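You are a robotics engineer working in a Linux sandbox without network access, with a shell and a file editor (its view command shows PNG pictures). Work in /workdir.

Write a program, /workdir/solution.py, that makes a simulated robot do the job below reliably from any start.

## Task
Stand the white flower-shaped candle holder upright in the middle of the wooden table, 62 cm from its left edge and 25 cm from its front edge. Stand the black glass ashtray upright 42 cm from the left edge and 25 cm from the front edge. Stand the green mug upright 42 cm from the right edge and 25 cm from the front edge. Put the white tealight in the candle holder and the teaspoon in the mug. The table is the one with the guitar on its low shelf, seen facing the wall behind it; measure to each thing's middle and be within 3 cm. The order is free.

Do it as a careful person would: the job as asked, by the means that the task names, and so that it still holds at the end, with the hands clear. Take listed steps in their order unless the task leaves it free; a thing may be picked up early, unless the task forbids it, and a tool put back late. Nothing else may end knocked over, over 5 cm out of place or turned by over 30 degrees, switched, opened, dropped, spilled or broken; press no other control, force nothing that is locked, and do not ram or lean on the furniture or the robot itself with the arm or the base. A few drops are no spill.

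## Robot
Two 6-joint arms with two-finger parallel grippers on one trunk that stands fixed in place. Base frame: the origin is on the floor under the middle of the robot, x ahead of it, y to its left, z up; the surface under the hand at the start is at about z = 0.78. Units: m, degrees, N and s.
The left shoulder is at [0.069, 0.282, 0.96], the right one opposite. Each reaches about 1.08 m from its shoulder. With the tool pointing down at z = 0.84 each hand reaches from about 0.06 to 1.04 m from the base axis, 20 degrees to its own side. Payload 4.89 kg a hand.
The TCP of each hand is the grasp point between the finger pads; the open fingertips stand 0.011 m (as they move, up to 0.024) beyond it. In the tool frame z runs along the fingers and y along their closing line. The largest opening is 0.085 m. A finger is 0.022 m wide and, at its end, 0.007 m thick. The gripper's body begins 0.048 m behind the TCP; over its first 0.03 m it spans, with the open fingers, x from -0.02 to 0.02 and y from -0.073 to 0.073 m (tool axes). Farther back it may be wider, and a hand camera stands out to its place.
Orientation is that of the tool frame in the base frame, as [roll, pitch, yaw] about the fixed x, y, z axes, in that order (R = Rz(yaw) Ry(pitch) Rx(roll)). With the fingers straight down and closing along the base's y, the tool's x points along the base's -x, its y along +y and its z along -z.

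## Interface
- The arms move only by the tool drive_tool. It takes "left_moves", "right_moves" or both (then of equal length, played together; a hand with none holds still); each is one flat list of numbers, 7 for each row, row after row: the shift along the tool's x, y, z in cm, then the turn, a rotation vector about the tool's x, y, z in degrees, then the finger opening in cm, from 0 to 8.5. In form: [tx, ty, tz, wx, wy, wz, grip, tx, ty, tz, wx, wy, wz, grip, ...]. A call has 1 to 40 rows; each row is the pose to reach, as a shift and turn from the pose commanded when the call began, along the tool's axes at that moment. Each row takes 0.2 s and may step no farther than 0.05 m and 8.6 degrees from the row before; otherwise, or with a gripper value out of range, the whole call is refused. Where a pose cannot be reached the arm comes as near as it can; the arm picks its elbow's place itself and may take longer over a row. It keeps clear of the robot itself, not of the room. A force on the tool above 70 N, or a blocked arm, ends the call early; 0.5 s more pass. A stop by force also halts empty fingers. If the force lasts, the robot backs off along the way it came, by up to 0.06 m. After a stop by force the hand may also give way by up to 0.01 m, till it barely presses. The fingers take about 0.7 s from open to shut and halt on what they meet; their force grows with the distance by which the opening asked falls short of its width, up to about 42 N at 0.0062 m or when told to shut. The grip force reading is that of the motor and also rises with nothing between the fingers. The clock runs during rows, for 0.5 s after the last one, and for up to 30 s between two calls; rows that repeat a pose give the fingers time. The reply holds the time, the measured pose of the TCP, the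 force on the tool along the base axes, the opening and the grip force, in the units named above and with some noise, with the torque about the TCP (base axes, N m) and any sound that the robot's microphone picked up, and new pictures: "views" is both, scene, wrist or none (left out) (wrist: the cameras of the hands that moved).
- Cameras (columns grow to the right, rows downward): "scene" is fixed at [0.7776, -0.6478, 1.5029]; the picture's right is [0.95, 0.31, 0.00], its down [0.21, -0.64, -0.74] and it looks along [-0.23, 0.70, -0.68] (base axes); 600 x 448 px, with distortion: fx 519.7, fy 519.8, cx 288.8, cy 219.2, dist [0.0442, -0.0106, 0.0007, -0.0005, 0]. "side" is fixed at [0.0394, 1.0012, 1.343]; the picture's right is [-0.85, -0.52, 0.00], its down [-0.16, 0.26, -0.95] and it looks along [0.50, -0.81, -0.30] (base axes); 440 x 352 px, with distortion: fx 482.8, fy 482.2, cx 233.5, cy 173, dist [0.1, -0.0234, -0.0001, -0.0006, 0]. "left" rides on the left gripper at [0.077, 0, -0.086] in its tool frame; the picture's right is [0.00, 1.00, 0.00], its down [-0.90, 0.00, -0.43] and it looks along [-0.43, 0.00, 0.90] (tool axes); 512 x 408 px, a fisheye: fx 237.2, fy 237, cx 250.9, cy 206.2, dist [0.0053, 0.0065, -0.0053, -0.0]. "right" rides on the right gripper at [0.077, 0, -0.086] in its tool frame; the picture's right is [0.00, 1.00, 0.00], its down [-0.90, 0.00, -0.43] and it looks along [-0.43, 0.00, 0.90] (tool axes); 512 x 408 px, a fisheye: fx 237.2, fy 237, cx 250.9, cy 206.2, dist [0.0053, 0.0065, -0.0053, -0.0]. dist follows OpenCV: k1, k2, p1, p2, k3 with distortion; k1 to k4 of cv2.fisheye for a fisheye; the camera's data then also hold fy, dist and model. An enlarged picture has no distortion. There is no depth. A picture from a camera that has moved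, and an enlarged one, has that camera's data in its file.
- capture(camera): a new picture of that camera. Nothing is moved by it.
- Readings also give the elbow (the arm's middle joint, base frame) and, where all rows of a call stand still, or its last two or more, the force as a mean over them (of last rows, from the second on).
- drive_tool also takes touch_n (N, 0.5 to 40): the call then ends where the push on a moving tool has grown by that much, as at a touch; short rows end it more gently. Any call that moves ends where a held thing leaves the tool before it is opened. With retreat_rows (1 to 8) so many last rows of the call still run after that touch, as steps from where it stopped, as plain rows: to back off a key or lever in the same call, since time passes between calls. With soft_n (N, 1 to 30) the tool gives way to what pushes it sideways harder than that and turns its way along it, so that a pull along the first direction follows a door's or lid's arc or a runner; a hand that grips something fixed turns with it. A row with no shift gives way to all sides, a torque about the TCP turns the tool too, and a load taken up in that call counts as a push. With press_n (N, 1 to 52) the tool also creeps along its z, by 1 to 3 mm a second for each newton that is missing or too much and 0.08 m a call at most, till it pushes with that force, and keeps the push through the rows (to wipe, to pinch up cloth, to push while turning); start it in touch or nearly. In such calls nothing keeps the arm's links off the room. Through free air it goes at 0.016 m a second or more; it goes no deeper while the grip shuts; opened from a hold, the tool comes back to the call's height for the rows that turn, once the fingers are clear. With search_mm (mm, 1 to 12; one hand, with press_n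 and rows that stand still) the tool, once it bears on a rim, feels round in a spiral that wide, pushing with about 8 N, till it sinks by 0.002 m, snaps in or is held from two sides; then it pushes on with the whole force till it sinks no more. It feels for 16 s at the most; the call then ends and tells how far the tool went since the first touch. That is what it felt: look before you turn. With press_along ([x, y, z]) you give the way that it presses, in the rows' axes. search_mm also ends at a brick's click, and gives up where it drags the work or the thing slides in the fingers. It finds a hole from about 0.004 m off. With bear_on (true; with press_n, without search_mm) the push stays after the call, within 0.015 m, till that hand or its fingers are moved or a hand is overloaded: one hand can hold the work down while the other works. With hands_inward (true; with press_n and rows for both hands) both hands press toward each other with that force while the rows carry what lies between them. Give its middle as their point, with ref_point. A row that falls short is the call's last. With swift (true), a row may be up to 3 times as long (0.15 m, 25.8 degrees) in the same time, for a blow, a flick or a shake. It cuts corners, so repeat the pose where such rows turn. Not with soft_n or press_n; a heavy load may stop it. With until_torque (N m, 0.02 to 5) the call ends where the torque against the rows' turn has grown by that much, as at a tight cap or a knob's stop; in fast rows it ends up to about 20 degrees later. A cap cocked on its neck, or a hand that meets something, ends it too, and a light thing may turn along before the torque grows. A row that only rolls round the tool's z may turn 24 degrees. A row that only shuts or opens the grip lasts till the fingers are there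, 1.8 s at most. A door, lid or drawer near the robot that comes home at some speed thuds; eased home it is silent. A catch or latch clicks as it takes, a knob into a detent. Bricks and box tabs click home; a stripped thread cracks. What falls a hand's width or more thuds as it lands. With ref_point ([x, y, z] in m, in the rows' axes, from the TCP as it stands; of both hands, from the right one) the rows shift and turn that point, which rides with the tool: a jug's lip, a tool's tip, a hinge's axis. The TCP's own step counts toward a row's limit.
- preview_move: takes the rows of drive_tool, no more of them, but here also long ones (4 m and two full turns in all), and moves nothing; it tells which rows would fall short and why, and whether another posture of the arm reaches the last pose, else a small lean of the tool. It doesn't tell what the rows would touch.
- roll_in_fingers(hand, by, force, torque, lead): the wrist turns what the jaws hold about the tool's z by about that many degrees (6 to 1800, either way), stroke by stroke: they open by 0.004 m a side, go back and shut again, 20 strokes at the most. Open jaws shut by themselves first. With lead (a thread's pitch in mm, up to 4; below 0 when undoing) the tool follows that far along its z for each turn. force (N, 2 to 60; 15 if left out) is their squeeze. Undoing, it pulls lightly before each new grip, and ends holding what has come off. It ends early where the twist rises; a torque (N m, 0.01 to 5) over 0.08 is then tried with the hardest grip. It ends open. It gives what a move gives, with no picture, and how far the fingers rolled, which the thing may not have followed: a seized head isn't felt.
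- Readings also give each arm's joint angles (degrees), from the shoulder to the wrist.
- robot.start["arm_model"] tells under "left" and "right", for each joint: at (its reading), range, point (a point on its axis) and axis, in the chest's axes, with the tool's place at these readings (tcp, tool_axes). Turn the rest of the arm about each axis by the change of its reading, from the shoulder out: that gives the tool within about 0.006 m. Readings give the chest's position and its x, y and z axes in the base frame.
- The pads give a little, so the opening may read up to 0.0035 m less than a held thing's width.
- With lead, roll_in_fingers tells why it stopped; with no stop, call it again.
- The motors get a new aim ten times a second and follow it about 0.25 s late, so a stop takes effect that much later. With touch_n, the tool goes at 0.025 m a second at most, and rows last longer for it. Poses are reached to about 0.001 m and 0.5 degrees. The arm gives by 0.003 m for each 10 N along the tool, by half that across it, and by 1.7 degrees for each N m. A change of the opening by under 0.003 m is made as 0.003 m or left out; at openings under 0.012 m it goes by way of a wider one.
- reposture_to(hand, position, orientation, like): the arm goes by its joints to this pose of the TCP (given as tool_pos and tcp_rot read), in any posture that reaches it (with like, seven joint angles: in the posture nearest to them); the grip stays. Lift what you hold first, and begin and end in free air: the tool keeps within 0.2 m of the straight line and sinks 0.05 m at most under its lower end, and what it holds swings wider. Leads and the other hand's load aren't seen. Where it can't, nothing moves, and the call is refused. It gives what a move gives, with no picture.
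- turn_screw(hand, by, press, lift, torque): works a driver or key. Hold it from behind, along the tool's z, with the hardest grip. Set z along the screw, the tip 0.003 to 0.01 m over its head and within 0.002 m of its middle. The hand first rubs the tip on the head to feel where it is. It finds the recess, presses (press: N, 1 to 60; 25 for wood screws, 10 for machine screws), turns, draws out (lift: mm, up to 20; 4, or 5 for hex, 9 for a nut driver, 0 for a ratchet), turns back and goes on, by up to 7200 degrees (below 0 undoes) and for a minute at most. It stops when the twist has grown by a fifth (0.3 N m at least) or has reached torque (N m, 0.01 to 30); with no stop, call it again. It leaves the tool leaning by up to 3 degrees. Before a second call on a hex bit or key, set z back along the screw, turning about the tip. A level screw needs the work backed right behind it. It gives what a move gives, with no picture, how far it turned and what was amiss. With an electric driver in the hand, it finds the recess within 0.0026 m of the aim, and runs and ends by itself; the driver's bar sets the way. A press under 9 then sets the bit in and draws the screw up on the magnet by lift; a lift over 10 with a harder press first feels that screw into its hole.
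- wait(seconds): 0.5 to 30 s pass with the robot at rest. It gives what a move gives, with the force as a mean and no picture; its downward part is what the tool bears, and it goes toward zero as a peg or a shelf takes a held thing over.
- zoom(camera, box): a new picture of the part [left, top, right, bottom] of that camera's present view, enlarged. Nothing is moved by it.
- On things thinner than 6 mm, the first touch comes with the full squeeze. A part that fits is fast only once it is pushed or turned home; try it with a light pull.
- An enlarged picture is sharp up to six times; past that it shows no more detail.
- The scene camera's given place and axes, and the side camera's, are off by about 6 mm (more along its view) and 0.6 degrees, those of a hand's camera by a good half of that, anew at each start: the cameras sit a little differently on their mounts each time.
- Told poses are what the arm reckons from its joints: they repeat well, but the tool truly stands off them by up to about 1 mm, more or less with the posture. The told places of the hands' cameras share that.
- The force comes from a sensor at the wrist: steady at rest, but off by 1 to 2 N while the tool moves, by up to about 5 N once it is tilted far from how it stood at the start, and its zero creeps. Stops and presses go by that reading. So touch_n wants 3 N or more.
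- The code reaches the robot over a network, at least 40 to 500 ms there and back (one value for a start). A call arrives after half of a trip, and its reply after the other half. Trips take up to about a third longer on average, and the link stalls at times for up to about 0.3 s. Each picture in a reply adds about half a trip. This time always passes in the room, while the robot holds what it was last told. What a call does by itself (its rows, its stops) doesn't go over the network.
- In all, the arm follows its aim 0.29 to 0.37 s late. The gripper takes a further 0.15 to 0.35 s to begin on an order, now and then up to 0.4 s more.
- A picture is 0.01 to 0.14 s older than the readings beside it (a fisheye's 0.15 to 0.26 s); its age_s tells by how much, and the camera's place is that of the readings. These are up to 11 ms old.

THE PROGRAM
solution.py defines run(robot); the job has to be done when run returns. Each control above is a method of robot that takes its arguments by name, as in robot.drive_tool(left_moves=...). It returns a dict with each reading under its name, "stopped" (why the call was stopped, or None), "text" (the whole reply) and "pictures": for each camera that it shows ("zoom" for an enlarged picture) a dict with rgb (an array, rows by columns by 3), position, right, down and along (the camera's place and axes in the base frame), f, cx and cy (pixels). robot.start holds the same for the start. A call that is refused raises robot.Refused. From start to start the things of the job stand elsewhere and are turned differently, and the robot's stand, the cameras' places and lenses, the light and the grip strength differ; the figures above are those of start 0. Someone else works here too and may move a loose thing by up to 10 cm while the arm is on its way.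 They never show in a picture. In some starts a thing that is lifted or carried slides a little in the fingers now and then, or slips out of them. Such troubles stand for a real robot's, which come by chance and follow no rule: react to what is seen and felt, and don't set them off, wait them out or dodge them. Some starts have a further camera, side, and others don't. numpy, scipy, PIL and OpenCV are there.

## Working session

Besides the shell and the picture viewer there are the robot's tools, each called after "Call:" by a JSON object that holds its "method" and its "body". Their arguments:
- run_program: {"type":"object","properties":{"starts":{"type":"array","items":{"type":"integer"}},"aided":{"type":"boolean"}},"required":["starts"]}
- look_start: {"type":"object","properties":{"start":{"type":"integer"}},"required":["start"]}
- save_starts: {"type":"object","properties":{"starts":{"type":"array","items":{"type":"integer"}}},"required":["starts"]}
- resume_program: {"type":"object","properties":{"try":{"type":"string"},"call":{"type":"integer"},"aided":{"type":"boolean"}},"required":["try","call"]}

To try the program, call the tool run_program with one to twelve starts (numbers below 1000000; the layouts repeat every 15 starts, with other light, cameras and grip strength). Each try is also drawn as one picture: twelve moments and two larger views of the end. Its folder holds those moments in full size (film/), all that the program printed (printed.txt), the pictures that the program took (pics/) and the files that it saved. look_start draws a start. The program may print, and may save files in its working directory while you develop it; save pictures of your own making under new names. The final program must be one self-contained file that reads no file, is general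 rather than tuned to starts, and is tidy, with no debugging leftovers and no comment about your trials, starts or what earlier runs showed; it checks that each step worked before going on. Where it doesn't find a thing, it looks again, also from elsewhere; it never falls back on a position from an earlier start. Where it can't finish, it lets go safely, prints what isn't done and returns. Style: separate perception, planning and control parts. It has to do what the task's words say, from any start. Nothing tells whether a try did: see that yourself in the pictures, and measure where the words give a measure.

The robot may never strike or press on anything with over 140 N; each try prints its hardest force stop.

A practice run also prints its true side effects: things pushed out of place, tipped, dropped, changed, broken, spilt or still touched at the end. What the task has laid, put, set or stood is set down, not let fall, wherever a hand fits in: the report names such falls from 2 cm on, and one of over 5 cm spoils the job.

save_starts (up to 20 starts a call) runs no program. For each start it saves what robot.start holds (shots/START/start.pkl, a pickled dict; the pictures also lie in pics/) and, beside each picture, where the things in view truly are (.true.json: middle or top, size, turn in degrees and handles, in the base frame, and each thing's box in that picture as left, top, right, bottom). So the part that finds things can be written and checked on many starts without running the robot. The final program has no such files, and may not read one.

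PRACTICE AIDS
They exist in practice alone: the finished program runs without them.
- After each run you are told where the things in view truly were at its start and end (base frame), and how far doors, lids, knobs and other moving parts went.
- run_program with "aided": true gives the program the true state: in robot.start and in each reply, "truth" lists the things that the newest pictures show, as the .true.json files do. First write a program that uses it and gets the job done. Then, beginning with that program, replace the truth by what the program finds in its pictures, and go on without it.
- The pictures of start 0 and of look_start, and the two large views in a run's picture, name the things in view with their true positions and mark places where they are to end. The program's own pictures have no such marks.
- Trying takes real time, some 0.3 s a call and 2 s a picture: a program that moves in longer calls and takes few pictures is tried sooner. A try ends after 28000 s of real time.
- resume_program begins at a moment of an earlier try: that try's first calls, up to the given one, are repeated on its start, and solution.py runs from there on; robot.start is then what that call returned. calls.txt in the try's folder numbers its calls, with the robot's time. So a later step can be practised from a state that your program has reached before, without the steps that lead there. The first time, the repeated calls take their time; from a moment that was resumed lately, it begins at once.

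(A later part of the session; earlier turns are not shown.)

```bash
cd /workdir && sed -n 1,420p src/b_see.py
```

```text
# ============================================================================
# Perception
# ============================================================================
# A colour is three logarithms: green over red, blue over red, and brightness.
# A thing is found by laying its outline over a picture and comparing the colours
# just inside and just outside it, which holds up under shadow, glare and tinted light.

PALER = np.array([4.0, 8.0, 0.5])
WHITER = np.array([3.2, 2.8, 2.0])
BRIGHTER = np.array([0.0, 0.0, 3.0])
GREENER = np.array([5.0, 0.0, 0.0])
DARKER = np.array([0.0, 0.0, -2.2])

# Outer walls as (radius, height) from the foot up.
PROFILES = {MUG: [(0.037, 0.002), (0.039, 0.094)],
            ASHTRAY: [(0.044, 0.002), (0.049, 0.012), (0.050, 0.041)],
            HOLDER: [(0.024, 0.0), (0.050, 0.050)],
            TEALIGHT: [(0.019, 0.0), (0.019, 0.015)]}
RIM_HEIGHT = HEIGHT[MUG] - 0.0005
MUG_HANDLE = np.array([(out, side, height) for side in (-0.004, 0.004) for out, height in
                       [(0.047, 0.078), (0.06, 0.077), (0.07, 0.066), (0.072, 0.05), (0.064, 0.033), (0.05, 0.024)]])

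# How well an outline has to match in the overview, and close up, where the hand hides and shades it.
SURE_MATCH = {MUG: 0.55, ASHTRAY: 0.55, HOLDER: 0.75, TEALIGHT: 0.8, SPOON: 0.55}
CLOSE_MATCH = {MUG: 0.33, ASHTRAY: 0.33, HOLDER: 0.48, TEALIGHT: 0.58, SPOON: 0.35}


def around(count, step):
    return np.arange(-count, count + 1) * step


def ring(radius, height, count=32):
    return at_height(radius * unit(np.arange(count) * 360.0 / count), height)


def stood(points, places):
    """A thing's own points in the room, for each of some places (x, y, heading)."""
    places = np.asarray(places, float)[..., None, :]
    return at_height(turned(points[:, :2], places[..., 2]) + places[..., :2], points[:, 2] + TABLE_Z)


def mean_of_seen(values):
    """The mean along the last axis; it is marked down where much is hidden (NaN)."""
    seen = np.isfinite(values).sum(axis=-1)
    return np.nansum(values, axis=-1) / np.maximum(seen, 0.7 * values.shape[-1])


def colours_of(rgb):
    red, green, blue = np.moveaxis(np.log(rgb.astype(np.float32) + 8), -1, 0)
    return np.dstack([green - red, blue - red, green])


class View:
    """A hand camera's picture, read as colours at points in the room."""

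    def __init__(self, picture, hand, mount_error):
        self.picture, self.side, self.pose, self.opening = picture, hand.side, hand.pose, hand.opening
        self.position = picture["position"] + tool_axes(self.pose) @ mount_error
        self.axes = np.array([picture["right"], picture["down"], picture["along"]])
        self.is_fisheye = picture.get("model") == "fisheye"
        blur = 0.6 if self.is_fisheye else 1.2
        self.colours = colours_of(cv2.GaussianBlur(picture["rgb"].astype(np.float32), (0, 0), blur))
        if self.is_fisheye:
            rows, columns = np.indices(self.colours.shape[:2])
            self.colours[np.hypot(columns - picture["cx"], rows - picture["cy"]) > 0.48 * rows.shape[1]] = np.nan

    def from_tool(self, points):
        return self.pose[:3] + points @ tool_axes(self.pose).T

    def pixels(self, points):
        picture = self.picture
        x, y, z = np.moveaxis((points - self.position) @ self.axes.T, -1, 0)
        if self.is_fisheye:
            off_axis = np.hypot(x, y) + 1e-9
            angle = np.arctan2(off_axis, z)
            scale = angle * np.polyval([*picture["dist"][::-1], 1.0], angle ** 2) / off_axis
        else:
            scale = 1 / np.maximum(z, 0.01)
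        return np.stack([picture["f"] * x * scale + picture["cx"],
                         picture.get("fy", picture["f"]) * y * scale + picture["cy"]], axis=-1)

    def pixel_size(self, point):
        return length(point - self.position) / self.picture["f"]

    def box_around(self, point, reach):
        """The part of the picture (left, top, right, bottom) that shows a point's neighbourhood."""
        half, size = reach / self.pixel_size(point), np.array(self.colours.shape[1::-1])
        middle = np.clip(self.pixels(point), 0, size)
        return [int(edge) for edge in (*np.maximum(middle - half, 0), *np.minimum(middle + half, size))]

    def colour_at(self, points):
        """NaN where the camera does not see a point."""
        pixels = self.pixels(points).astype(np.float32).reshape(-1, points.shape[-2], 2)
        colours = cv2.remap(self.colours, pixels, None, cv2.INTER_LINEAR, borderValue=(np.nan,) * 3)
        return colours.reshape(*points.shape[:-1], 3)

    def blanked(self, bodies):
        """A copy in which the parts that some convex bodies cover count as not seen."""
        view = copy(self)
        view.colours = self.colours.copy()
        for points in bodies:
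            hull = cv2.convexHull(np.round(self.pixels(points)).astype(np.int32))
            cv2.fillConvexPoly(view.colours, hull, (np.nan,) * 3)
        return view

    def without_hand(self):
        half, tip = self.opening / 2, fingertip_reach(self.opening)
        fingers = [lattice([-0.012, 0.012], side * np.array([half - 0.001, half + 0.014]), [tip - 0.05, tip + 0.002])
                   for side in (-1, 1)]
        body = lattice([-0.04, 0.016], [-0.075, 0.0, 0.075], [-0.085, tip - 0.046])
        return self.blanked(self.from_tool(part) for part in (*fingers, body))

    def without(self, things):
        bodies = []
        for thing in things:
            if thing.name in PROFILES and not thing.inside:
                walls = [ring(radius + 0.002, height) for radius, height in PROFILES[thing.name]]
                bodies.append(stood(np.vstack(walls), thing.place))
            if thing.name == MUG:
                bodies.append(stood(MUG_HANDLE * [1.05, 1.5, 1], thing.place))
        return self.blanked(bodies)

    def against_background(self):
        """A copy whose colours are the differences from those of the wider neighbourhood."""
        view = copy(self)
        view.colours = self.colours - colours_of(cv2.medianBlur(np.array(self.picture["rgb"], np.uint8), 41))
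        return view


# ---- outlines ---------------------------------------------------------------

@dataclass
class Outline:
    """Points on a thing's edge, with the outward directions there, in the thing's own frame."""
    points: np.ndarray
    normals: np.ndarray
    cue: np.ndarray = None      # how its colour differs from what lies around it
    turn_step: float = 0.0      # degrees in which its heading is searched; none for a round one

    def pairs(self, width):
        return np.vstack([self.points - width * self.normals, self.points + width * self.normals])

    def steps(self, view, pairs):
        inside, outside = np.split(view.colour_at(pairs), 2, axis=-2)
        return inside - outside

    def match(self, view, pairs):
        """From 0 for no such edge to 1 for a clear one all round."""
        return mean_of_seen(np.tanh(self.steps(view, pairs) @ self.cue))


class TableOutline(Outline):
    """Floor, walls and furniture lie beyond the table's edges, so any change of colour counts."""

    def __init__(self):
        ways = np.repeat([0, 90, 180, 270], 20)
        along = np.tile(np.linspace(-0.94, 0.94, 20), 4)[:, None]
        points = (unit(ways) + along * unit(ways + 90)) * TABLE_SIZE / 2
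        super().__init__(at_height(points, 0.0), at_height(unit(ways), 0.0))

    def match(self, view, pairs):
        changes = np.tanh(np.abs(self.steps(view, pairs)) @ [4.0, 2.0, 2.0])
        return np.nansum(changes, axis=-1) / len(self.points)


class SpoonOutline(Outline):
    """Polished steel mirrors the room, so any colour but that of its surroundings counts."""
    BOWL, HANDLE = 20, 14       # points round the bowl, and along each side of the handle
    BOWL_MIDDLE = 0.048

    def __init__(self):
        circle = unit(np.linspace(-150, 150, self.BOWL))
        bowl = at_height(circle * [0.022, 0.014] + [self.BOWL_MIDDLE, 0.0], 0.008)
        bowl_normals = circle / [0.022, 0.014]
        along = np.linspace(-0.062, 0.018, self.HANDLE)
        arch = np.interp(along, [-0.07, -0.03, -0.005, 0.012, 0.026], [0.002, 0.009, 0.013, 0.012, 0.007])
        self.spine = np.column_stack([along, 0 * along, arch])
        half_width = np.interp(along, [-0.055, 0.015], [0.0045, 0.002])[:, None]
        left = np.tile([0.0, 1.0, 0.0], (self.HANDLE, 1))
        super().__init__(np.vstack([bowl, self.spine + half_width * left, self.spine - half_width * left]),
                         np.vstack([at_height(bowl_normals / length(bowl_normals)[:, None], 0.0), left, -left]),
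                         turn_step=0.8)

    def pairs(self, width):
        pairs = super().pairs(width)
        pairs[self.BOWL:len(self.points)] = np.tile(self.spine, (2, 1))
        return pairs

    def match(self, view, pairs):
        green, blue, bright = np.moveaxis(self.steps(view, pairs), -1, 0)
        strangeness = np.tanh(5.0 * green + 0.6 * np.abs(blue) + 1.6 * np.abs(bright))
        bowl, left, right = np.split(strangeness, [self.BOWL, self.BOWL + self.HANDLE], axis=-1)
        parts = np.array([mean_of_seen(bowl), mean_of_seen(np.minimum(left, right))])
        return (parts.min(axis=0) + parts.mean(axis=0)) / 2

    def gleam(self, view, place):
        """From 0 to 1: a spoon's bowl always shows the lamps, which dull things of its shape do not."""
        bowl = np.vstack([ring(share, 0.0, 48) for share in np.linspace(0.1, 1.0, 8)]) * [0.019, 0.011, 1.0]
        beside = ring(1.0, 0.0) * [0.032, 0.024, 1.0]
        inside, outside = (view.colour_at(stood(points + [self.BOWL_MIDDLE, 0.0, 0.006], place))[:, 2]
                           for points in (bowl, beside))
        if np.isnan(inside).all() or np.isnan(outside).all():
            return 0.0
        return float(np.clip((np.nanmax(inside) - np.nanmedian(outside)) / 0.65, 0.0, 1.0))


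def circle_outline(radius, height, cue, count=32):
    return Outline(ring(radius, height, count), ring(1.0, 0.0, count), cue)


def petal_outline():
    """The holder's rim: eight petals."""
    angles = np.arange(48) * 7.5 + 3.75
    petals = np.round(angles / 45) * 45
    normals = unit(petals + 2.7 * (angles - petals))
    points = at_height(0.031 * unit(petals) + 0.019 * normals, HEIGHT[HOLDER])
    return Outline(points, at_height(normals, 0.0), PALER, 1.5)


def silhouette(name, camera, cue):
    """The outline of a round upright vessel, seen from a point in its own frame."""
    body = np.vstack([ring(radius, height, 72) for radius, height in PROFILES[name]])
    ray = body.mean(axis=0) - camera
    ray = ray / length(ray)
    sideways = np.cross(ray, [0.6, 0.8, 0.0])
    sideways = sideways / length(sideways)
    normals = unit(np.arange(40) * 9.0) @ np.array([sideways, np.cross(ray, sideways)])
    sights = (body - camera) / ((body - camera) @ ray)[:, None]
    return Outline(body[np.argmax(sights @ normals.T, axis=0)], normals, cue)


OUTLINES = {HOLDER: petal_outline(), TEALIGHT: circle_outline(RADIUS[TEALIGHT], HEIGHT[TEALIGHT], WHITER),
            SPOON: SpoonOutline()}
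MUG_RIM = circle_outline(0.0385, RIM_HEIGHT, np.array([0.0, 2.0, 2.0]), 48)
ROUGH_OUTLINES = {MUG: circle_outline(0.043, 0.06, GREENER, 16), ASHTRAY: circle_outline(0.052, 0.03, DARKER, 16),
                  HOLDER: circle_outline(0.047, 0.05, PALER, 16), TEALIGHT: circle_outline(0.019, 0.015, WHITER, 12),
                  SPOON: circle_outline(0.019, 0.008, GREENER + DARKER / 3, 12)}


def outline_of(name, view, xy):
    return OUTLINES.get(name) or silhouette(name, view.position - at_height(xy, TABLE_Z), ROUGH_OUTLINES[name].cue)


def best_of(trials, matches):
    """The best trial, blended with those that match nearly as well."""
    weights = np.exp((matches - matches.max()) * 80)
    return weights @ trials / weights.sum()


def fit_outline(view, outline, start, steps=None, pose=stood):
    """Move an outline from start, in ever finer steps, to where it fits best; gives that place and its match.

    steps gives each coordinate's step for a millimetre; pose turns coordinates into points in the room."""
    best = np.asarray(start, float)
    finest = max(0.0008, 1.1 * view.pixel_size(pose(outline.points, best).mean(axis=0)))
    moves = lattice(*[around(2, step) if step else [0.0] for step in steps or (0.001, 0.001, outline.turn_step)])
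    for millimetres in (5.0, 2.5, 1.2, 0.6):
        trials = best + millimetres * moves
        matches = outline.match(view, pose(outline.pairs(max(finest, 0.001 * millimetres)), trials))
        best = trials[matches.argmax()] if millimetres > 1 else best_of(trials, matches)
    return best, float(outline.match(view, pose(outline.pairs(1.5 * finest), best)))


# ---- finding things ---------------------------------------------------------

def mount_error(view):
    """By how much the camera sits off its told place, judged by where it sees its own open fingers."""
    half, tip = view.opening / 2, fingertip_reach(view.opening)
    edges = [((0.011, half + 0.001, tip), (0.011, half + 0.006, tip), (0.6, 0.0, 0.8)),
             ((0.009, half, tip), (-0.009, half, tip), (0.0, -0.9, 0.45)),
             ((-0.011, half, tip - 0.003), (-0.011, half, tip - 0.03), (-0.45, -0.9, 0.0)),
             ((0.011, half + 0.007, tip - 0.002), (0.011, half + 0.007, tip - 0.008), (0.45, 0.9, 0.0))]
    points = np.vstack([np.linspace(start, end, 6) for start, end, _ in edges])
    normals = np.repeat([normal for _, _, normal in edges], 6, axis=0)
    mirror = [1, -1, 1]
    fingers = Outline(np.vstack([points, points * mirror]), np.vstack([normals, normals * mirror]), DARKER / 2)
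    shift, match = fit_outline(view, fingers, np.zeros(3), [0.001] * 3,
                               lambda points, shifts: view.from_tool(points + shifts[..., None, :]))
    return -shift if match > 0.45 else None


def table_place(views):
    """The place (x, y, yaw) of the table top that lies under the cameras, or None."""
    outline = TableOutline()
    best = np.array([*np.mean([view.position[:2] for view in views], axis=0) + TABLE_SIZE * [0.5, 0.0], 0.0])
    for step, count in ((0.025, 10), (0.01, 3), (0.004, 3), (0.002, 2)):
        trials = best + lattice(around(count, step), around(count, step), around(count, 50 * step))
        pairs = stood(outline.pairs(max(step, 0.004)), trials)
        matches = sum(outline.match(view, pairs) for view in views)
        best = trials[matches.argmax()] if step > 0.005 else best_of(trials, matches)
    return best if matches.max() > 0.6 else None


def likely_spots(view, name, spots, count):
    """The few spots at which something of a thing's size and colour shows."""
    rough = ROUGH_OUTLINES[name]
    matches = rough.match(view, stood(rough.pairs(0.011 if name in MARKS else 0.008), at_height(spots, 0.0)))
    chosen = []
    while len(chosen) < count and matches.max() > 0.15:
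        chosen.append(spots[matches.argmax()])
        matches = np.where(length(spots - chosen[-1]) < 0.025, 0.0, matches)
    return chosen


@dataclass
class Sighting:
    thing: Thing
    match: float
    view: View


def fit_thing(view, name, spot):
    """The sighting that fits best near a likely spot."""
    outline = outline_of(name, view, spot)
    if name == SPOON:
        trials = [*spot, 0.0] + lattice(around(2, 0.004), around(2, 0.004), np.arange(0, 360, 4.0))
        trials[:, :2] -= outline.BOWL_MIDDLE * unit(trials[:, 2])
    else:
        headings = [0.0, 15.0, 30.0] if name == HOLDER else [0.0]
        trials = [*spot, 0.0] + lattice(around(4, 0.005), around(4, 0.005), headings)
    start = trials[outline.match(view, stood(outline.pairs(0.005), trials)).argmax()]
    place, match = fit_outline(view, outline_of(name, view, start[:2]), start)
    return Sighting(Thing(name, place[:2], wrap(place[2])), match, view)


def search(views, name, spots):
    """Sightings of a thing at some of the spots, the best first; each view covers the spots nearest to it."""
    distances = np.array([length(spots - view.position[:2]) for view in views])
    sightings = []
    for view, is_near in zip(views, distances < distances.min(axis=0) + 0.10):
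        if is_near.any():
            likely = likely_spots(view, name, spots[is_near], 6 if name == SPOON else 3)
            sightings += [fit_thing(view, name, spot) for spot in likely]
    return sorted(sightings, key=lambda sighting: -sighting.match)


def search_closely(view, name, spots):
    """The best sighting in a close or enlarged view, or None."""
    sightings = search([view], name, spots)
    if name == SPOON:
        for sighting in sightings:
            sighting.match *= OUTLINES[SPOON].gleam(view, sighting.thing.place)
    return max((sighting for sighting in sightings if sighting.match > CLOSE_MATCH[name]),
               key=lambda sighting: sighting.match, default=None)


def mug_heading(views, xy, expected=None):
    """Which way the handle points: where dark green shows beside the mug, or else where it would be hidden."""
    places = at_height(np.tile(xy, (72, 1)), np.arange(72) * 5.0)
    body = stood(np.vstack([ring(0.042, 0.0), ring(0.042, HEIGHT[MUG])]), [*xy, 0.0])
    evidence = np.zeros(72) if expected is None else 0.1 * unit(places[:, 2] - expected)[:, 0]
    for view in views:
        colours = view.blanked([body]).colour_at(stood(MUG_HANDLE, places))
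        if np.isfinite(colours).any():
            green, _, bright = np.moveaxis(colours - np.nanmedian(colours, axis=(0, 1)), -1, 0)
            likeness = np.clip(green / 0.25 - 0.6, 0.0, 1.0) * (bright < 0.35)
            evidence += np.where(np.isnan(green), 0.25, likeness).mean(axis=-1)
    return wrap(places[ndimage.uniform_filter1d(evidence, 3, mode="wrap").argmax(), 2])


def nearest(views, thing):
    return min(views, key=lambda view: length(view.position[:2] - thing.xy))


def tealight_in(holder, view):
    """The tealight, if its bright top shows in the holder."""
    top = circle_outline(RADIUS[TEALIGHT], HEIGHT[HOLDER] + HEIGHT[TEALIGHT], BRIGHTER)
    trials = holder.place + lattice(around(4, 0.004), around(4, 0.004), [0.0])
    place, match = fit_outline(view, top, trials[top.match(view, stood(top.pairs(0.004), trials)).argmax()])
    return Thing(TEALIGHT, place[:2], inside=True) if match > 0.62 else None


def spoon_in(mug, view):
    """The spoon, if its handle breaks the mug's white rim in an enlarged view."""
    place, _ = fit_outline(view, MUG_RIM, [*mug.xy, 0.0])
    rim = view.colour_at(np.stack([stood(ring(radius, RIM_HEIGHT, 180), place) for radius in (0.036, 0.037, 0.038)]))
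    if np.isnan(rim).any():
        return None
    rim = ndimage.uniform_filter1d(rim.mean(axis=0), 3, axis=0, mode="wrap")
    notch = np.abs(rim - ndimage.median_filter(rim, (25, 1), mode="wrap")) @ [3.0, 2.0, 1.0]
    return Thing(SPOON, mug.xy, wrap(2.0 * notch.argmax() + 180), inside=True) if notch.max() > 0.45 else None


def find_clutter(views, world):
    """Posts over whatever else stands out from the table top, as high as it does so in both views."""
    spots, level = world.table.grid(0.006, 0.015), 0.01
    for post in (post for thing in world.things.values() for post in thing.posts):
        spots = spots[length(spots - post[:2]) > post[3] + 0.025]
    points = np.stack([at_height(spots, TABLE_Z + height) for height in np.arange(level / 2, 0.07, level)])
    stands_out = True
    for view in views:
        green, blue, bright = np.moveaxis(view.against_background().colour_at(points), -1, 0)
        stands_out = stands_out & (2 * np.abs(green) - blue - bright > 0.4)
    tops = level * np.cumprod(stands_out, axis=0).sum(axis=0)
    posts = []
    while tops.max() > 0:
        patch = (length(spots - spots[tops.argmax()]) < 0.022) & (tops > 0)
        if patch.sum() >= 5:
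            posts.append([*spots[patch].mean(axis=0), TABLE_Z + tops.max(), 0.02])
        tops[patch] = 0.0
    return np.array(posts).reshape(-1, 4)


class Eyes:
    """Finds the table and the things on it with the hands' cameras."""

    def __init__(self, hands):
        self.hands = hands
        self.mount_errors = {side: [] for side in hands}
        self.table_places = []

    @property
    def table(self):
        """The table as all surveys so far have seen it, or None."""
        if not self.table_places:
            return None
        place = np.median(self.table_places, axis=0)
        return Table(place[:2], place[2])

    def view_of(self, picture, hand):
```

```bash
cd /workdir && sed -n 420,500p src/b_see.py && cat src/d_ctl.py
```

```text
    def view_of(self, picture, hand):
        errors = self.mount_errors[hand.side]
        return View(picture, hand, np.median(errors, axis=0) if errors else np.zeros(3)).without_hand()

    def overview(self, hand):
        """A view past the hand's open fingers, which also show how the camera sits."""
        picture = hand.picture()
        error = mount_error(View(picture, hand, np.zeros(3)))
        if error is not None:
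            self.mount_errors[hand.side].append(error)
        return self.view_of(picture, hand)

    def enlarged(self, view, point):
        hand = self.hands[view.side]
        return self.view_of(hand.enlarged(view.box_around(point, 0.11)), hand)

    def survey(self, found):
        """The world as both cameras see it, or None; things found from another lookout are kept."""
        views = [self.overview(hand) for hand in self.hands.values()]
        place = table_place(views)
        if place is not None:
            self.table_places.append(place)
        if not self.table:
            return None
        world = World(self.table, dict(found))
        for name in (MUG, ASHTRAY, HOLDER, TEALIGHT, SPOON):
            thing = found.get(name) or self.find(name, views, world)
            if thing:
                world = world.including(thing)
        return replace(world, clutter=find_clutter([view.without(world.things.values()) for view in views], world))

    def find(self, name, views, world):
        rest = [view.without(world.things.values()) for view in views]
        sightings = search(rest, name, world.table.grid(0.008))
        if name == SPOON:
            return self.find_spoon(sightings, views, world)
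        if sightings and sightings[0].match > SURE_MATCH[name]:
            thing = sightings[0].thing
            return replace(thing, heading=mug_heading(rest, thing.xy)) if name == MUG else thing
        holder = world.things.get(HOLDER)
        return tealight_in(holder, nearest(views, holder)) if name == TEALIGHT and holder else None

    def find_spoon(self, sightings, views, world):
        """The overview is too coarse to tell the spoon from other slim things, so each is enlarged."""
        spots, doubtful = world.table.grid(0.008), []
        while sightings and len(doubtful) < 5 and sightings[0].match > 0.25:
            guess = sightings[0].thing.xy
            view = self.enlarged(sightings[0].view, at_height(guess, TABLE_Z)).without(world.things.values())
            sighting = search_closely(view, SPOON, spots[length(spots - guess) < 0.12])
            if sighting and sighting.match > SURE_MATCH[SPOON]:
                return sighting.thing
            doubtful.append(sighting)
            sightings = [other for other in sightings if length(other.thing.xy - guess) > 0.04]
        mug = world.things.get(MUG)
        in_mug = mug and spoon_in(mug, self.enlarged(nearest(views, mug), at_height(mug.xy, TABLE_Z + HEIGHT[MUG])))
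        best = max(filter(None, doubtful), key=lambda sighting: sighting.match, default=None)
        return in_mug or (best and best.thing)

    def close_view(self, hand, world, name, held):
        return self.view_of(hand.picture(), hand).without(world.without(name, held).things.values())

    def close_look(self, hand, world, name, held=None):
        """The thing as a hand's camera sees it near where it was last, or None."""
        earlier, spots = world.things[name], world.table.grid(0.008)
        view = self.close_view(hand, world, name, held)
        sighting = search_closely(view, name, spots[length(spots - earlier.xy) < 0.17])
        if sighting and name == MUG:
            return replace(sighting.thing, heading=mug_heading([view], sighting.thing.xy, earlier.heading))
        return sighting and sighting.thing

    def is_still_there(self, hand, world, name, held=None):
        """A last check from so near that the thing may show only in part or very aslant."""
        thing, view = world.things[name], self.close_view(hand, world, name, held)
        outlines = [outline_of(name, view, thing.xy)] + ([MUG_RIM] if name == MUG else [])
        trials = lattice(around(4, 0.002), around(4, 0.002), [0.0])
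        trials = trials + [*thing.xy, thing.heading if outlines[0].turn_step else 0.0]
        return any(outline.match(view, stood(outline.pairs(0.0025), trials)).max() > CLOSE_MATCH[name]
                   for outline in outlines)
# ============================================================================
# Control
# ============================================================================

class Hand:
    """One arm with its gripper and camera."""

    MOST_ROWS = 39              # and one to settle
    SHUT_ON_NOTHING = 0.0012

    def __init__(self, robot, side):
        self.robot, self.side, self.arm = robot, side, Arm(side, robot.start)
        self.reading = robot.start
        self.asked_opening = FULL_OPENING
        self.load = None        # the grips of the thing that is held
        self.trail = []         # the poses passed since it was taken

    @property
    def pose(self):
        axes = Rotation.from_euler("xyz", self.reading[self.side + "_tcp_rot"], degrees=True).as_matrix()
        return self.arm.pose_of(np.array(self.reading[self.side + "_tool_pos"]), axes)

    @property
    def opening(self):
        return self.reading[self.side + "_finger_gap"]

    def call(self, control, **arguments):
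        try:
            return getattr(self.robot, control)(**arguments)
        except self.robot.Refused as refusal:
            raise Setback(f"{control} was refused: {refusal}") from refusal

    def picture(self):
        return self.call("capture", camera=self.side)["pictures"][self.side]

    def enlarged(self, box):
        return self.call("zoom", camera=self.side, box=box)["pictures"]["zoom"]

    def send(self, poses, **options):
        """Drive through the poses in one call; tells why it was stopped, if it was."""
        here = self.pose
        axes = tool_axes(here)
        shifts = (poses[:, :3] - here[:3]) @ axes * 100
        turns = np.degrees(Rotation.from_matrix(axes.T @ tool_axes(poses)).as_rotvec())
        rows = np.column_stack([shifts, turns, np.full(len(poses), self.asked_opening * 100)])
        self.reading = self.call("drive_tool", **{self.side + "_moves": rows.ravel().tolist()}, **options)
        return self.reading["stopped"] or ""

    def follow(self, path, touch=None):
        """Go through the poses.  With touch (N) stop at a contact, and tell whether there was one."""
        while len(path):
            path = in_steps([self.pose, *path], 0.045, 8.0)
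            part = path[:self.MOST_ROWS]
            stopped = self.send(part, touch_n=touch) if touch else self.send(np.vstack([part, part[-1]]))
            errors = length((part - self.pose) * [1, 1, 1, 0.002, 0.002, 0.002])
            passed = errors.argmin() + 1
            self.trail.extend(part[:passed])
            has_slipped = "left the tool" in stopped
            if touch and stopped and not has_slipped and "blocked" not in stopped:
                return True
            self.check_hold(has_slipped)
            if not has_slipped and (stopped or errors[-1] > 0.012):
                raise Setback(f"the {self.side} arm did not get to its pose ({stopped or 'it fell short'})")
            path = path[passed if has_slipped else len(part):]
        return False

    def go(self, pose, step=0.02):
        self.follow(in_steps([self.pose, pose], step))

    def travel(self, pose):
        self.follow(self.arm.travel_path(self.pose, pose))

    def feel(self, pose, step=0.005, force=5.0, expected_z=np.inf):
        """Go toward a pose; True if a contact ends the way, at the expected height or twice at the same place."""
        stopped_at = np.full(3, np.inf)
        while self.follow(in_steps([self.pose, pose], step), force):
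            if abs(self.pose[2] - expected_z) < 0.003 or length(self.pose[:3] - stopped_at) < 0.002:
                return True
            stopped_at, step, force = self.pose[:3], min(step, 0.002), min(force, 3.5)
        return False

    def lower_to(self, z):
        """Feel the way straight down to about a height; True if the hand or its load comes to rest."""
        return self.feel(shifted(self.pose, UP * (z - 0.015 - self.pose[2])), 0.002, 3.0, z)

    def set_opening(self, opening):
        self.asked_opening = opening
        self.send(self.pose[None])

    def shut_on(self, grips):
        """Shut the fingers, and tell whether they hold something of the right width."""
        self.set_opening(0.0)
        self.load = grips if grips.width[0] <= self.opening <= grips.width[1] else None
        if self.load and grips.slack:
            self.asked_opening = self.opening - grips.slack
        return self.load is not None

    def grasp(self, grips):
        if not self.shut_on(grips):
            raise Setback(f"the fingers shut to {self.opening * 1000:.0f} mm, which is no hold on it")
        self.trail = [self.pose]

    def check_hold(self, has_slipped):
        """A hold that has come loose is renewed, if the thing is still between the fingers."""
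        if self.load:
            is_empty = self.opening < self.load.width[0] and not self.load.is_thin
            is_loose = self.reading[self.side + "_finger_force"] < 3.0
            if (has_slipped or is_empty or is_loose) and not self.shut_on(self.load):
                raise Setback(f"it slipped out of the {self.side} hand")

    def let_go(self, grips):
        """Open the fingers, only a little if they seem empty, and draw them away."""
        self.load = None
        self.set_opening(grips.opening if self.opening > self.SHUT_ON_NOTHING else 0.013)
        self.go(backed_off(self.pose, grips.run_up), 0.01)


class Job:
    MOST_ROUNDS = 24

    def __init__(self, robot):
        self.hands = {side: Hand(robot, side) for side in SIDES}
        self.planner = Planner({side: hand.arm for side, hand in self.hands.items()})
        self.eyes = Eyes(self.hands)
        self.world = None
        self.working_side = SIDES[0]

    def run(self):
        self.despite_setbacks(self.work)
        for hand in self.hands_in_turn():
            self.despite_setbacks(hand.travel, hand.arm.rest)
        self.report()

    def work(self):
        self.survey()
        for _ in range(self.MOST_ROUNDS):
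            move = self.world and self.planner.next_move(self.world)
            if not move:
                break
            self.attempt(move)
            self.survey()

    def report(self):
        undone = [name for name in ORDER if not (self.world and self.planner.is_done(self.world, name, TOLERANCE))]
        for name in undone:
            is_seen = self.world and name in self.world.things
            print(f"Not done: the {name} " + ("is not in its place." if is_seen else "was not found."))
        if not undone:
            print("The table is laid.")

    @staticmethod
    def despite_setbacks(step, *arguments):
        try:
            step(*arguments)
        except Setback as setback:
            print(f"Trouble: {setback}.")

    def hands_in_turn(self):
        """The hand that worked last comes first, since it may be on the other's side."""
        return sorted(self.hands.values(), key=lambda hand: hand.side != self.working_side)

    def survey(self):
        """Look over the table, from further lookouts too while a thing is missing."""
        found = {}
        for station in LOOKOUTS:
            for hand in self.hands_in_turn():
                hand.asked_opening = FULL_OPENING
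                self.despite_setbacks(hand.travel, hand.arm.lookout(self.eyes.table, station))
            self.world = self.eyes.survey(found)
            found = self.world.things if self.world else {}
            if len(found) == len(ORDER):
                break

    # ---- one move -------------------------------------------------------------

    def attempt(self, move):
        self.working_side = move.arm.side
        hand, idle = self.hands_in_turn()
        try:
            idle.travel(idle.arm.rest)
            move = self.approach(hand, move)
            self.take(hand, move)
            delivery = self.carry(hand, move)
            if move.goal.into == MUG:
                self.dip_spoon(hand, delivery)
            else:
                self.set_down(hand, delivery)
        except Setback as setback:
            print(f"Trouble with the {move.thing.name}: {setback}.")
            self.planner.failures.append(move)
            self.put_back(hand)
        self.despite_setbacks(hand.let_go, move.grips)

    def put_back(self, hand):
        """Bring what the hand still holds back the way it came, and down on to the table."""
        if hand.load:
            self.despite_setbacks(hand.follow, hand.trail[:1:-1])
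        if hand.load:
            self.despite_setbacks(hand.lower_to, hand.trail[0][2])

    def look_again(self, hand, name, held=None):
        """Bring a thing's place up to date."""
        thing = self.eyes.close_look(hand, self.world, name, held)
        if not thing:
            raise Setback(f"the {name} is not where it was")
        self.world = self.world.including(thing)
        return thing

    def approach(self, hand, move):
        """Hover over the thing and look again, until it is where the grip expects it."""
        hand.asked_opening = move.grips.opening
        for _ in range(4):
            hand.travel(hand.arm.hover_over(move.pick_pose, move.grips.run_up))
            self.look_again(hand, move.thing.name)
            earlier, move = move, self.planner.revised(self.world, move, hand.pose)
            if move is None:
                raise Setback("it cannot be taken as planned")
            change = move.pick_pose - earlier.pick_pose
            if length(change[:3]) < 0.02 and length(change[3:]) < 12:
                return move
        raise Setback("it does not stay in one place")

    def take(self, hand, move):
        pose, grips = move.pick_pose, move.grips
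        hand.go(backed_off(pose, grips.run_up))
        if not self.eyes.is_still_there(hand, self.world, move.thing.name):
            raise Setback("it is no longer before the fingers")
        if hand.feel(shifted(pose, UP * 0.005) if grips.ease else pose):
            raise Setback("the fingers met something on the way in")
        if grips.ease:
            if not hand.feel(shifted(pose, -UP * 0.015), 0.002, 3.0):
                raise Setback("the fingers did not find the table")
            hand.go(shifted(hand.pose, UP * grips.ease))
        hand.grasp(grips)

    def carry(self, hand, move):
        """Bring the thing over its spot, or beside its vessel, which is then looked at once more."""
        for _ in range(3):
            hand.go(move.path[0], 0.008)
            hand.follow(move.path[1:])
            if not move.goal.into:
                return move
            vessel = self.look_again(hand, move.goal.into, held=move.thing.name)
            if length(vessel.xy - move.target) < 0.016:
                return replace(move, target=vessel.xy)
            move = self.planner.is_done(self.world, vessel.name) and self.planner.rerouted(self.world, move)
            if not move:
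                break
        raise Setback("its vessel has been moved")

    @staticmethod
    def set_down(hand, move):
        pose = move.place_pose
        hand.go(shifted(pose, UP * (hand.pose[2] - pose[2])), 0.012)
        if not hand.lower_to(hand.trail[0][2] + HEIGHT.get(move.goal.into, 0.0)):
            raise Setback("nothing bears it where it is to stand")

    def dip_spoon(self, hand, move):
        dip = SpoonDip(move)
        hand.follow(dip.swing(hand.pose))
        if not self.eyes.is_still_there(hand, self.world, MUG, held=SPOON):
            raise Setback("the mug is no longer under it")
        if hand.feel(dip.inside, force=3.5):
            raise Setback("it met the mug's rim")
        if not hand.feel(shifted(dip.bottom, UP * 0.012), force=3.5):
            hand.lower_to(dip.bottom[2])


def run(robot):
    Job(robot).run()
```

```bash
cd /workdir && sed -n 1,330p src/c_plan.py
```

```text
# ============================================================================
# Planning
# ============================================================================

CARRY_HEIGHT = 0.02         # between a carried thing and the table
HOVER_HEIGHT = 0.14         # of the grasp point over the table, for a close look
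TRAVEL_HEIGHT = 0.22
LEAST_GAP = 0.006           # between the robot and anything it is not to touch
EASY_GAP = 0.03

# Where the cameras look from, as (distance before the table's middle, distance to the arm's side).
LOOKOUTS = ((0.16, 0.27), (0.02, 0.40), (0.26, 0.17))


def shifted(poses, offset):
    return np.asarray(poses, float) + np.concatenate([offset, np.zeros_like(offset)], axis=-1)


def raised_to(pose, height):
    """The pose lifted to at least a height over the table."""
    return shifted(pose, UP * max(0.0, TABLE_Z + height - pose[2]))


def backed_off(poses, distance):
    """The poses drawn back along the fingers."""
    return shifted(poses, -distance * tool_axes(poses)[..., 2])


def placed(grip, foot, turn=0.0):
    """Hand pose(s) for a grip on a thing that stands at foot, turned about its axis."""
    grip, foot, turn = np.asarray(grip, float), np.asarray(foot, float), np.asarray(turn, float)
    position = foot + at_height(turned(grip[..., :2], turn), grip[..., 2])
    yaw = np.broadcast_to(grip[..., 3] + turn, position.shape[:-1])
    lean = np.broadcast_to(turned(grip[..., 4:], turn), (*position.shape[:-1], 2))
    return np.concatenate([position, yaw[..., None], lean], axis=-1)


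def in_steps(poses, step=0.02, turn=5.0):
    """The straight path through the poses, without the first, in even steps."""
    path = []
    for start, end in zip(poses[:-1], poses[1:]):
        change = np.asarray(end) - start
        angle = abs(change[3]) + length(change[4:])
        count = max(1, int(np.ceil(max(length(change[:3]) / step, angle / turn) - 1e-6)))
        path.extend(start + change * (i / count) for i in range(1, count + 1))


# ---- the arms and what is in their way --------------------------------------

def hand_balls(opening):
    """Balls (x, y, z, radius in the tool frame) that cover the hand."""
    half = opening / 2
    finger = [(half + 0.003, fingertip_reach(opening) - 0.011, 0.011), (half + 0.006, -0.010, 0.013),
              (0.6 * half + 0.025, -0.040, 0.020), (0.045, -0.070, 0.023)]
    balls = [(0.0, sign * y, z, radius) for y, z, radius in finger for sign in (-1, 1)]
    balls += [(0.0, 0.0, -0.075, 0.030), (0.081, 0.0, -0.098, 0.024), (-0.045, 0.0, -0.100, 0.024)]
    balls += [(0.0, 0.0, z, 0.043) for z in (-0.115, -0.16, -0.20, -0.245, -0.29)]
    return np.array(balls)


class Arm:
    """Where one arm can put its hand, and where its links are then."""

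    LEAST_BEND, MOST_BEND = 16.0, 152.0     # of the elbow
    LEAST_WRIST_ANGLE = 25.0                # between the tool and the elbow's axis
    MOST_ROLL = 166.0
    LINK_RADIUS = 0.045

    def __init__(self, side, start):
        model = start["arm_model"][side]
        points, axes = np.array(model["point"]), np.array(model["axis"])

        def apart(a, b, axis):
            return length(np.cross(a - b, axis))

        self.side = side
        self.shoulder = start["chest position"] + np.array(start["chest axes"]).T @ points[0]
        self.upper = apart(points[3], points[1], axes[1])
        self.fore = apart(points[4], points[3], axes[1])
        self.offset = (points[5] - points[0]) @ axes[1]
        self.wrist = apart(points[6], points[5], axes[6])
        self.tool = apart(np.array(model["tcp"]), points[5], axes[5])
        self.rest = np.array([self.shoulder[0] + 0.36, 0.95 * self.shoulder[1], TABLE_Z + 0.38, 0, 0, 0])

    def span(self, bend):
        cos = np.cos(np.radians(bend))
        return np.sqrt(self.upper ** 2 + self.fore ** 2 + 2 * self.upper * self.fore * cos)

    def posture(self, poses):
        """The joints' places and the critical angles for hand poses."""
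        poses = np.asarray(poses, float)
        along = tool_axes(poses)[..., 2]
        centre = poses[..., :3] - self.tool * along
        outward = centre[..., :2] - self.shoulder[:2]
        pan = bearing(outward) - np.degrees(np.arcsin(np.clip(self.offset / length(outward), -1, 1)))
        radial, elbow_axis = at_height(unit(pan), 0.0), at_height(unit(pan + 90), 0.0)
        wrist_axis = np.cross(along, elbow_axis)
        wrist_sine = length(wrist_axis)
        wrist_axis = wrist_axis / wrist_sine[..., None]
        knuckle = centre - self.wrist * wrist_axis
        forearm_end = knuckle - self.offset * elbow_axis
        upright_axis = np.einsum("...ji,...j->...i", lean_rotation(poses[..., 4:]), wrist_axis)
        roll = poses[..., 3] - pan - wrap(bearing(upright_axis) - pan)
        return dict(knuckle=knuckle, forearm_end=forearm_end, radial=radial, elbow_axis=elbow_axis,
                    wrist_axis=wrist_axis, wrist_sine=wrist_sine, roll=roll,
                    span=length(forearm_end - self.shoulder))

    def spare_reach(self, poses):
        """How much farther the arm could stretch; negative where a pose is out of its range."""
        posture = self.posture(poses)
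        in_range = ((posture["span"] > self.span(self.MOST_BEND))
                    & (posture["wrist_sine"] > np.sin(np.radians(self.LEAST_WRIST_ANGLE)))
                    & (np.abs(posture["roll"]) < self.MOST_ROLL))
        return np.where(in_range, self.span(self.LEAST_BEND) - posture["span"], -1.0)

    def unwound(self, poses):
        """The same poses with the yaw counted as the wrist's last joint does."""
        poses = np.array(poses, float)
        roll = self.posture(poses)["roll"]
        poses[..., 3] += wrap(roll) - roll
        return poses

    def pose_of(self, position, axes):
        along = axes[:, 2]
        lean = along[:2] / np.sinc(np.arccos(np.clip(-along[2], -1, 1)) / np.pi) * 180 / np.pi
        upright = lean_rotation(lean).T @ axes @ POINTING_DOWN
        return self.unwound([*position, bearing(upright[:2, 0]), *lean])

    def drawn_in(self, poses):
        """The poses, each moved toward the shoulder until the arm reaches it."""
        poses = np.array(poses, float)
        for _ in range(4):
            posture = self.posture(poses)
            excess = np.maximum(posture["span"] - self.span(self.LEAST_BEND) + 0.001, 0.0)
            poses[..., :3] -= 1.05 * excess[..., None] * posture["radial"]
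        return poses

    def body(self, poses, opening):
        """Upright posts (x, y, underside, radius) that cover the hand and the forearm."""
        poses, posture = np.asarray(poses, float), self.posture(poses)
        end, knuckle, span = posture["forearm_end"], posture["knuckle"], posture["span"][..., None]
        line = (end - self.shoulder) / span
        near = (span ** 2 + self.upper ** 2 - self.fore ** 2) / (2 * span)
        elbow = (self.shoulder + near * line + np.sqrt(np.maximum(self.upper ** 2 - near ** 2, 0))
                 * np.cross(line, posture["elbow_axis"]))
        links = [knuckle + share * posture["wrist_axis"] * self.wrist for share in (-0.3, 0.2, 0.6)]
        links += [knuckle + share * (end - knuckle) for share in (0.5, 1.0, 1.3)]
        links += [end + share * (elbow - end) for share in (0.15, 0.3, 0.45, 0.6)]
        balls = hand_balls(opening)
        hand = poses[..., None, :3] + np.einsum("...ij,kj->...ki", tool_axes(poses), balls[:, :3])
        centres = np.concatenate([hand, np.stack(links, axis=-2)], axis=-2)
        radii = np.concatenate([balls[:, 3], np.full(len(links), self.LINK_RADIUS)])
        return at_height(centres - radii[:, None] * UP, radii)

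    def travel_path(self, start, end):
        """An empty hand's way from one pose to another, well above everything on the table."""
        corners = [start, raised_to(start, TRAVEL_HEIGHT), raised_to(end, TRAVEL_HEIGHT), end]
        corners = [start] + [b for a, b in zip(corners, corners[1:]) if length(b - a) > 1e-6]
        return self.drawn_in(in_steps(corners, 0.04, 7.5)) if len(corners) > 1 else np.array([end])

    def lookout(self, table, station):
        """The pose from which the camera looks over the arm's half of the table, or ahead if none is known."""
        table = table or Table(np.array([self.shoulder[0] + 0.72, 0.0]), 0.0)
        xy = table.to_base(np.array(station) * [-1, np.sign(self.shoulder[1])])
        return self.drawn_in([*xy, TABLE_Z + 0.40, table.yaw, *(12 * unit(table.yaw))])

    def hover_over(self, poses, run_up):
        """Where the hand takes a close look before it goes in."""
        poses = backed_off(poses, run_up)
        poses[..., 2] = np.maximum(poses[..., 2] + 0.02, TABLE_Z + HOVER_HEIGHT)
        return self.drawn_in(poses)


class Surroundings:
    """What a working arm has to keep off: things, clutter, table, walls and the resting hand."""

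    def __init__(self, world, resting_arm):
        self.table, self.clutter = world.table, world.clutter
        self.posts = np.vstack([[*resting_arm.rest[:2], 2.0, 0.09], *(thing.posts for thing in world.things.values())])

    @staticmethod
    def spacing(body, posts):
        """Sideways and upward room between each part of a body and each post."""
        body = body[..., None, :]
        sideways = np.hypot(body[..., 0] - posts[:, 0], body[..., 1] - posts[:, 1])
        return sideways - body[..., 3] - posts[:, 3], body[..., 2] - posts[:, 2]

    def gap_to(self, body, posts):
        return np.maximum(*self.spacing(body, posts)).min(axis=(-1, -2), initial=1.0)

    def wall_gap(self, body):
        """Walls stand behind the table and beyond its right end."""
        room = (TABLE_SIZE / 2 - self.table.to_own(body[..., :2]) * [1, -1]).min(axis=-1)
        return (room - body[..., 3]).min(axis=-1)

    def table_gap(self, body):
        """Room between the table top and all but the fingers, which have to come close."""
        room = np.maximum(body[..., 2] - TABLE_Z, -self.table.margin(body[..., :2]) - body[..., 3])
        return np.where(body[..., 3] > 0.023, room, 1.0).min(axis=-1)

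    def crowding(self, body, on_table=False):
        """A cost that grows as the body nears anything, endless where it would touch."""
        gap = np.minimum(self.gap_to(body, self.posts), self.wall_gap(body))
        if not on_table:
            gap = np.minimum(gap, self.table_gap(body))
        cost = 3 * np.maximum(1 - gap / EASY_GAP, 0) ** 2
        cost = cost + 2 * np.clip(1 - self.gap_to(body, self.clutter) / 0.015, 0, 2)
        return np.where(gap < LEAST_GAP, np.inf, cost)

    def lift_needed(self, body, room):
        """How far the body has to rise to pass over what is near it."""
        sideways, upward = self.spacing(body, np.vstack([self.posts, self.clutter]))
        return np.where(sideways < room, 0.018 - upward, 0.0).max(axis=(-1, -2), initial=0.0)

    def access_cost(self, arm, poses, grips):
        """The cost of getting the hand to poses and away again; endless where it cannot."""
        near, hover = backed_off(poses, grips.run_up), arm.hover_over(poses, grips.run_up)
        stages = np.stack([poses, shifted(poses, UP * CARRY_HEIGHT), near, (near + hover) / 2, hover])
        spare, roll = arm.spare_reach(stages), arm.posture(poses)["roll"]
        cost = self.crowding(arm.body(stages, grips.opening)).max(axis=0)
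        cost = cost + np.maximum(1 - spare[:3].min(axis=0) / 0.04, 0) + (roll / 170) ** 6
        return np.where(spare.min(axis=0) < 0, np.inf, cost)


# ---- grips --------------------------------------------------------------------

@dataclass
class Grips:
    """The ways to take one thing: hand poses counted from the middle of its underside."""
    poses: np.ndarray
    costs: np.ndarray
    opening: float          # of the fingers on the way in and out
    width: tuple            # the range of the opening when they hold it
    run_up: float = 0.05    # length of the last straight stretch along the fingers
    ease: float = None      # for a flat thing: the fingers feel for the table and rise by this before they shut
    slack: float = None     # for a tapering thing: the fingers may not follow it farther than this
    is_thin: bool = False   # if it turns flat between the fingers, they read as shut on nothing


def wall_grips(thing, radius, depth, width):
    """One finger inside the vessel and one outside."""
    poses, costs = [], []
    for way, side, slant in product(np.arange(0, 360, 15.0), (-90, 90), (0, -20, 20)):
        if thing.name != MUG or abs(wrap(way - thing.heading)) >= 55:
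            lean = slant * unit(way + 90)
            poses.append([*(radius * unit(way) - np.radians(lean) * 0.010), HEIGHT[thing.name] - depth,
                          way + side, *lean])
            costs.append(abs(slant) / 10)
    return Grips(np.array(poses), np.array(costs), 0.036, width)


def holder_grips():
    """The holder's rim is wider than the hand opens, so it is taken aslant by its narrower body."""
    poses = [[*(-0.006 * unit(way)), 0.027, way + 180, *(57 * unit(way))] for way in np.arange(0, 360, 7.5)]
    return Grips(np.array(poses), np.zeros(len(poses)), FULL_OPENING, (0.066, 0.081), run_up=0.075, slack=0.003)


def fingertip_pose(spot, yaw, lean, width, room):
    """The pose in which fingers shut on a width end over a spot, with some room under them."""
    axes = tool_axes([0, 0, 0, yaw, *lean])
    corner = FINGER_HALF_WIDTH * abs(axes[2, 0]) + (width / 2 + 0.007) * abs(axes[2, 1])
    return [*(at_height(spot, room + corner) - axes[:, 2] * fingertip_reach(width)), yaw, *lean]


def tealight_grips():
    options = list(product(np.arange(0, 360, 15.0), (0, -12, 12, -24, 24)))
    poses = [fingertip_pose([0, 0], yaw, slant * unit(yaw), 0.038, 0.003) for yaw, slant in options]
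    costs = [abs(slant) / 8 for _, slant in options]
    return Grips(np.array(poses), np.array(costs), 0.060, (0.033, 0.042), ease=0.006)


def spoon_grips(thing):
    """Across the handle, best where it arches off the table and with the fingers leaning toward the bowl."""
    # (lean toward the bowl, distance behind the spoon's middle, cost)
    on_arch = [(18, 0.017, 0.0), (33, 0.016, 0.1), (0, 0.021, 0.3), (-12, 0.022, 1.0), (-25, 0.020, 1.5)]
    near_end = [(0, 0.036, 2.5), (18, 0.034, 2.5)]
    styles = [*product(on_arch, (0, -12, 12)), *product(near_end, [0])]
    poses, costs = [], []
    for ((slant, behind, cost), sideways), askew, facing in product(styles, (0, -9, 9), (180, 0)):
        heading = thing.heading + askew
        lean = turned([slant, sideways], heading)
        poses.append(fingertip_pose(-behind * unit(thing.heading), heading + facing, lean, 0.008, 0.001))
        costs.append(cost + abs(sideways) / 8 + abs(askew) / 15)
    return Grips(np.array(poses), np.array(costs), 0.028, (0.0015, 0.013), ease=0.001, is_thin=True)


def grips_for(thing):
    if thing.name == MUG:
        return wall_grips(thing, 0.037, 0.008, (0.002, 0.011))
    if thing.name == ASHTRAY:
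        return wall_grips(thing, 0.043, 0.002, (0.008, 0.020))
    if thing.name == HOLDER:
        return holder_grips()
    return tealight_grips() if thing.name == TEALIGHT else spoon_grips(thing)


# ---- moves --------------------------------------------------------------------

@dataclass
class Goal:
    """Where a thing is to come: into its vessel, or with its middle to a spot, there perhaps with a heading."""
    into: str = None
    spot: np.ndarray = None
    heading: float = None


@dataclass
class Move:
    """Take a thing with one arm and bring it to a goal."""
    thing: Thing
    goal: Goal
    arm: Arm
    grips: Grips
    grip: np.ndarray            # the chosen hand pose, counted from the thing
    cost: float
    target: np.ndarray = None   # where the thing's axis ends
    turn: float = 0.0           # by which the thing is turned on the way
    path: np.ndarray = None     # of the hand, from over the pick to over the waiting spot

    @property
    def pick_pose(self):
        return placed(self.grip, at_height(self.thing.xy, TABLE_Z))

    @property
    def place_pose(self):
        return placed(self.grip, at_height(self.target, TABLE_Z + HEIGHT.get(self.goal.into, 0.0)), self.turn)

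    @property
    def yaw(self):
```

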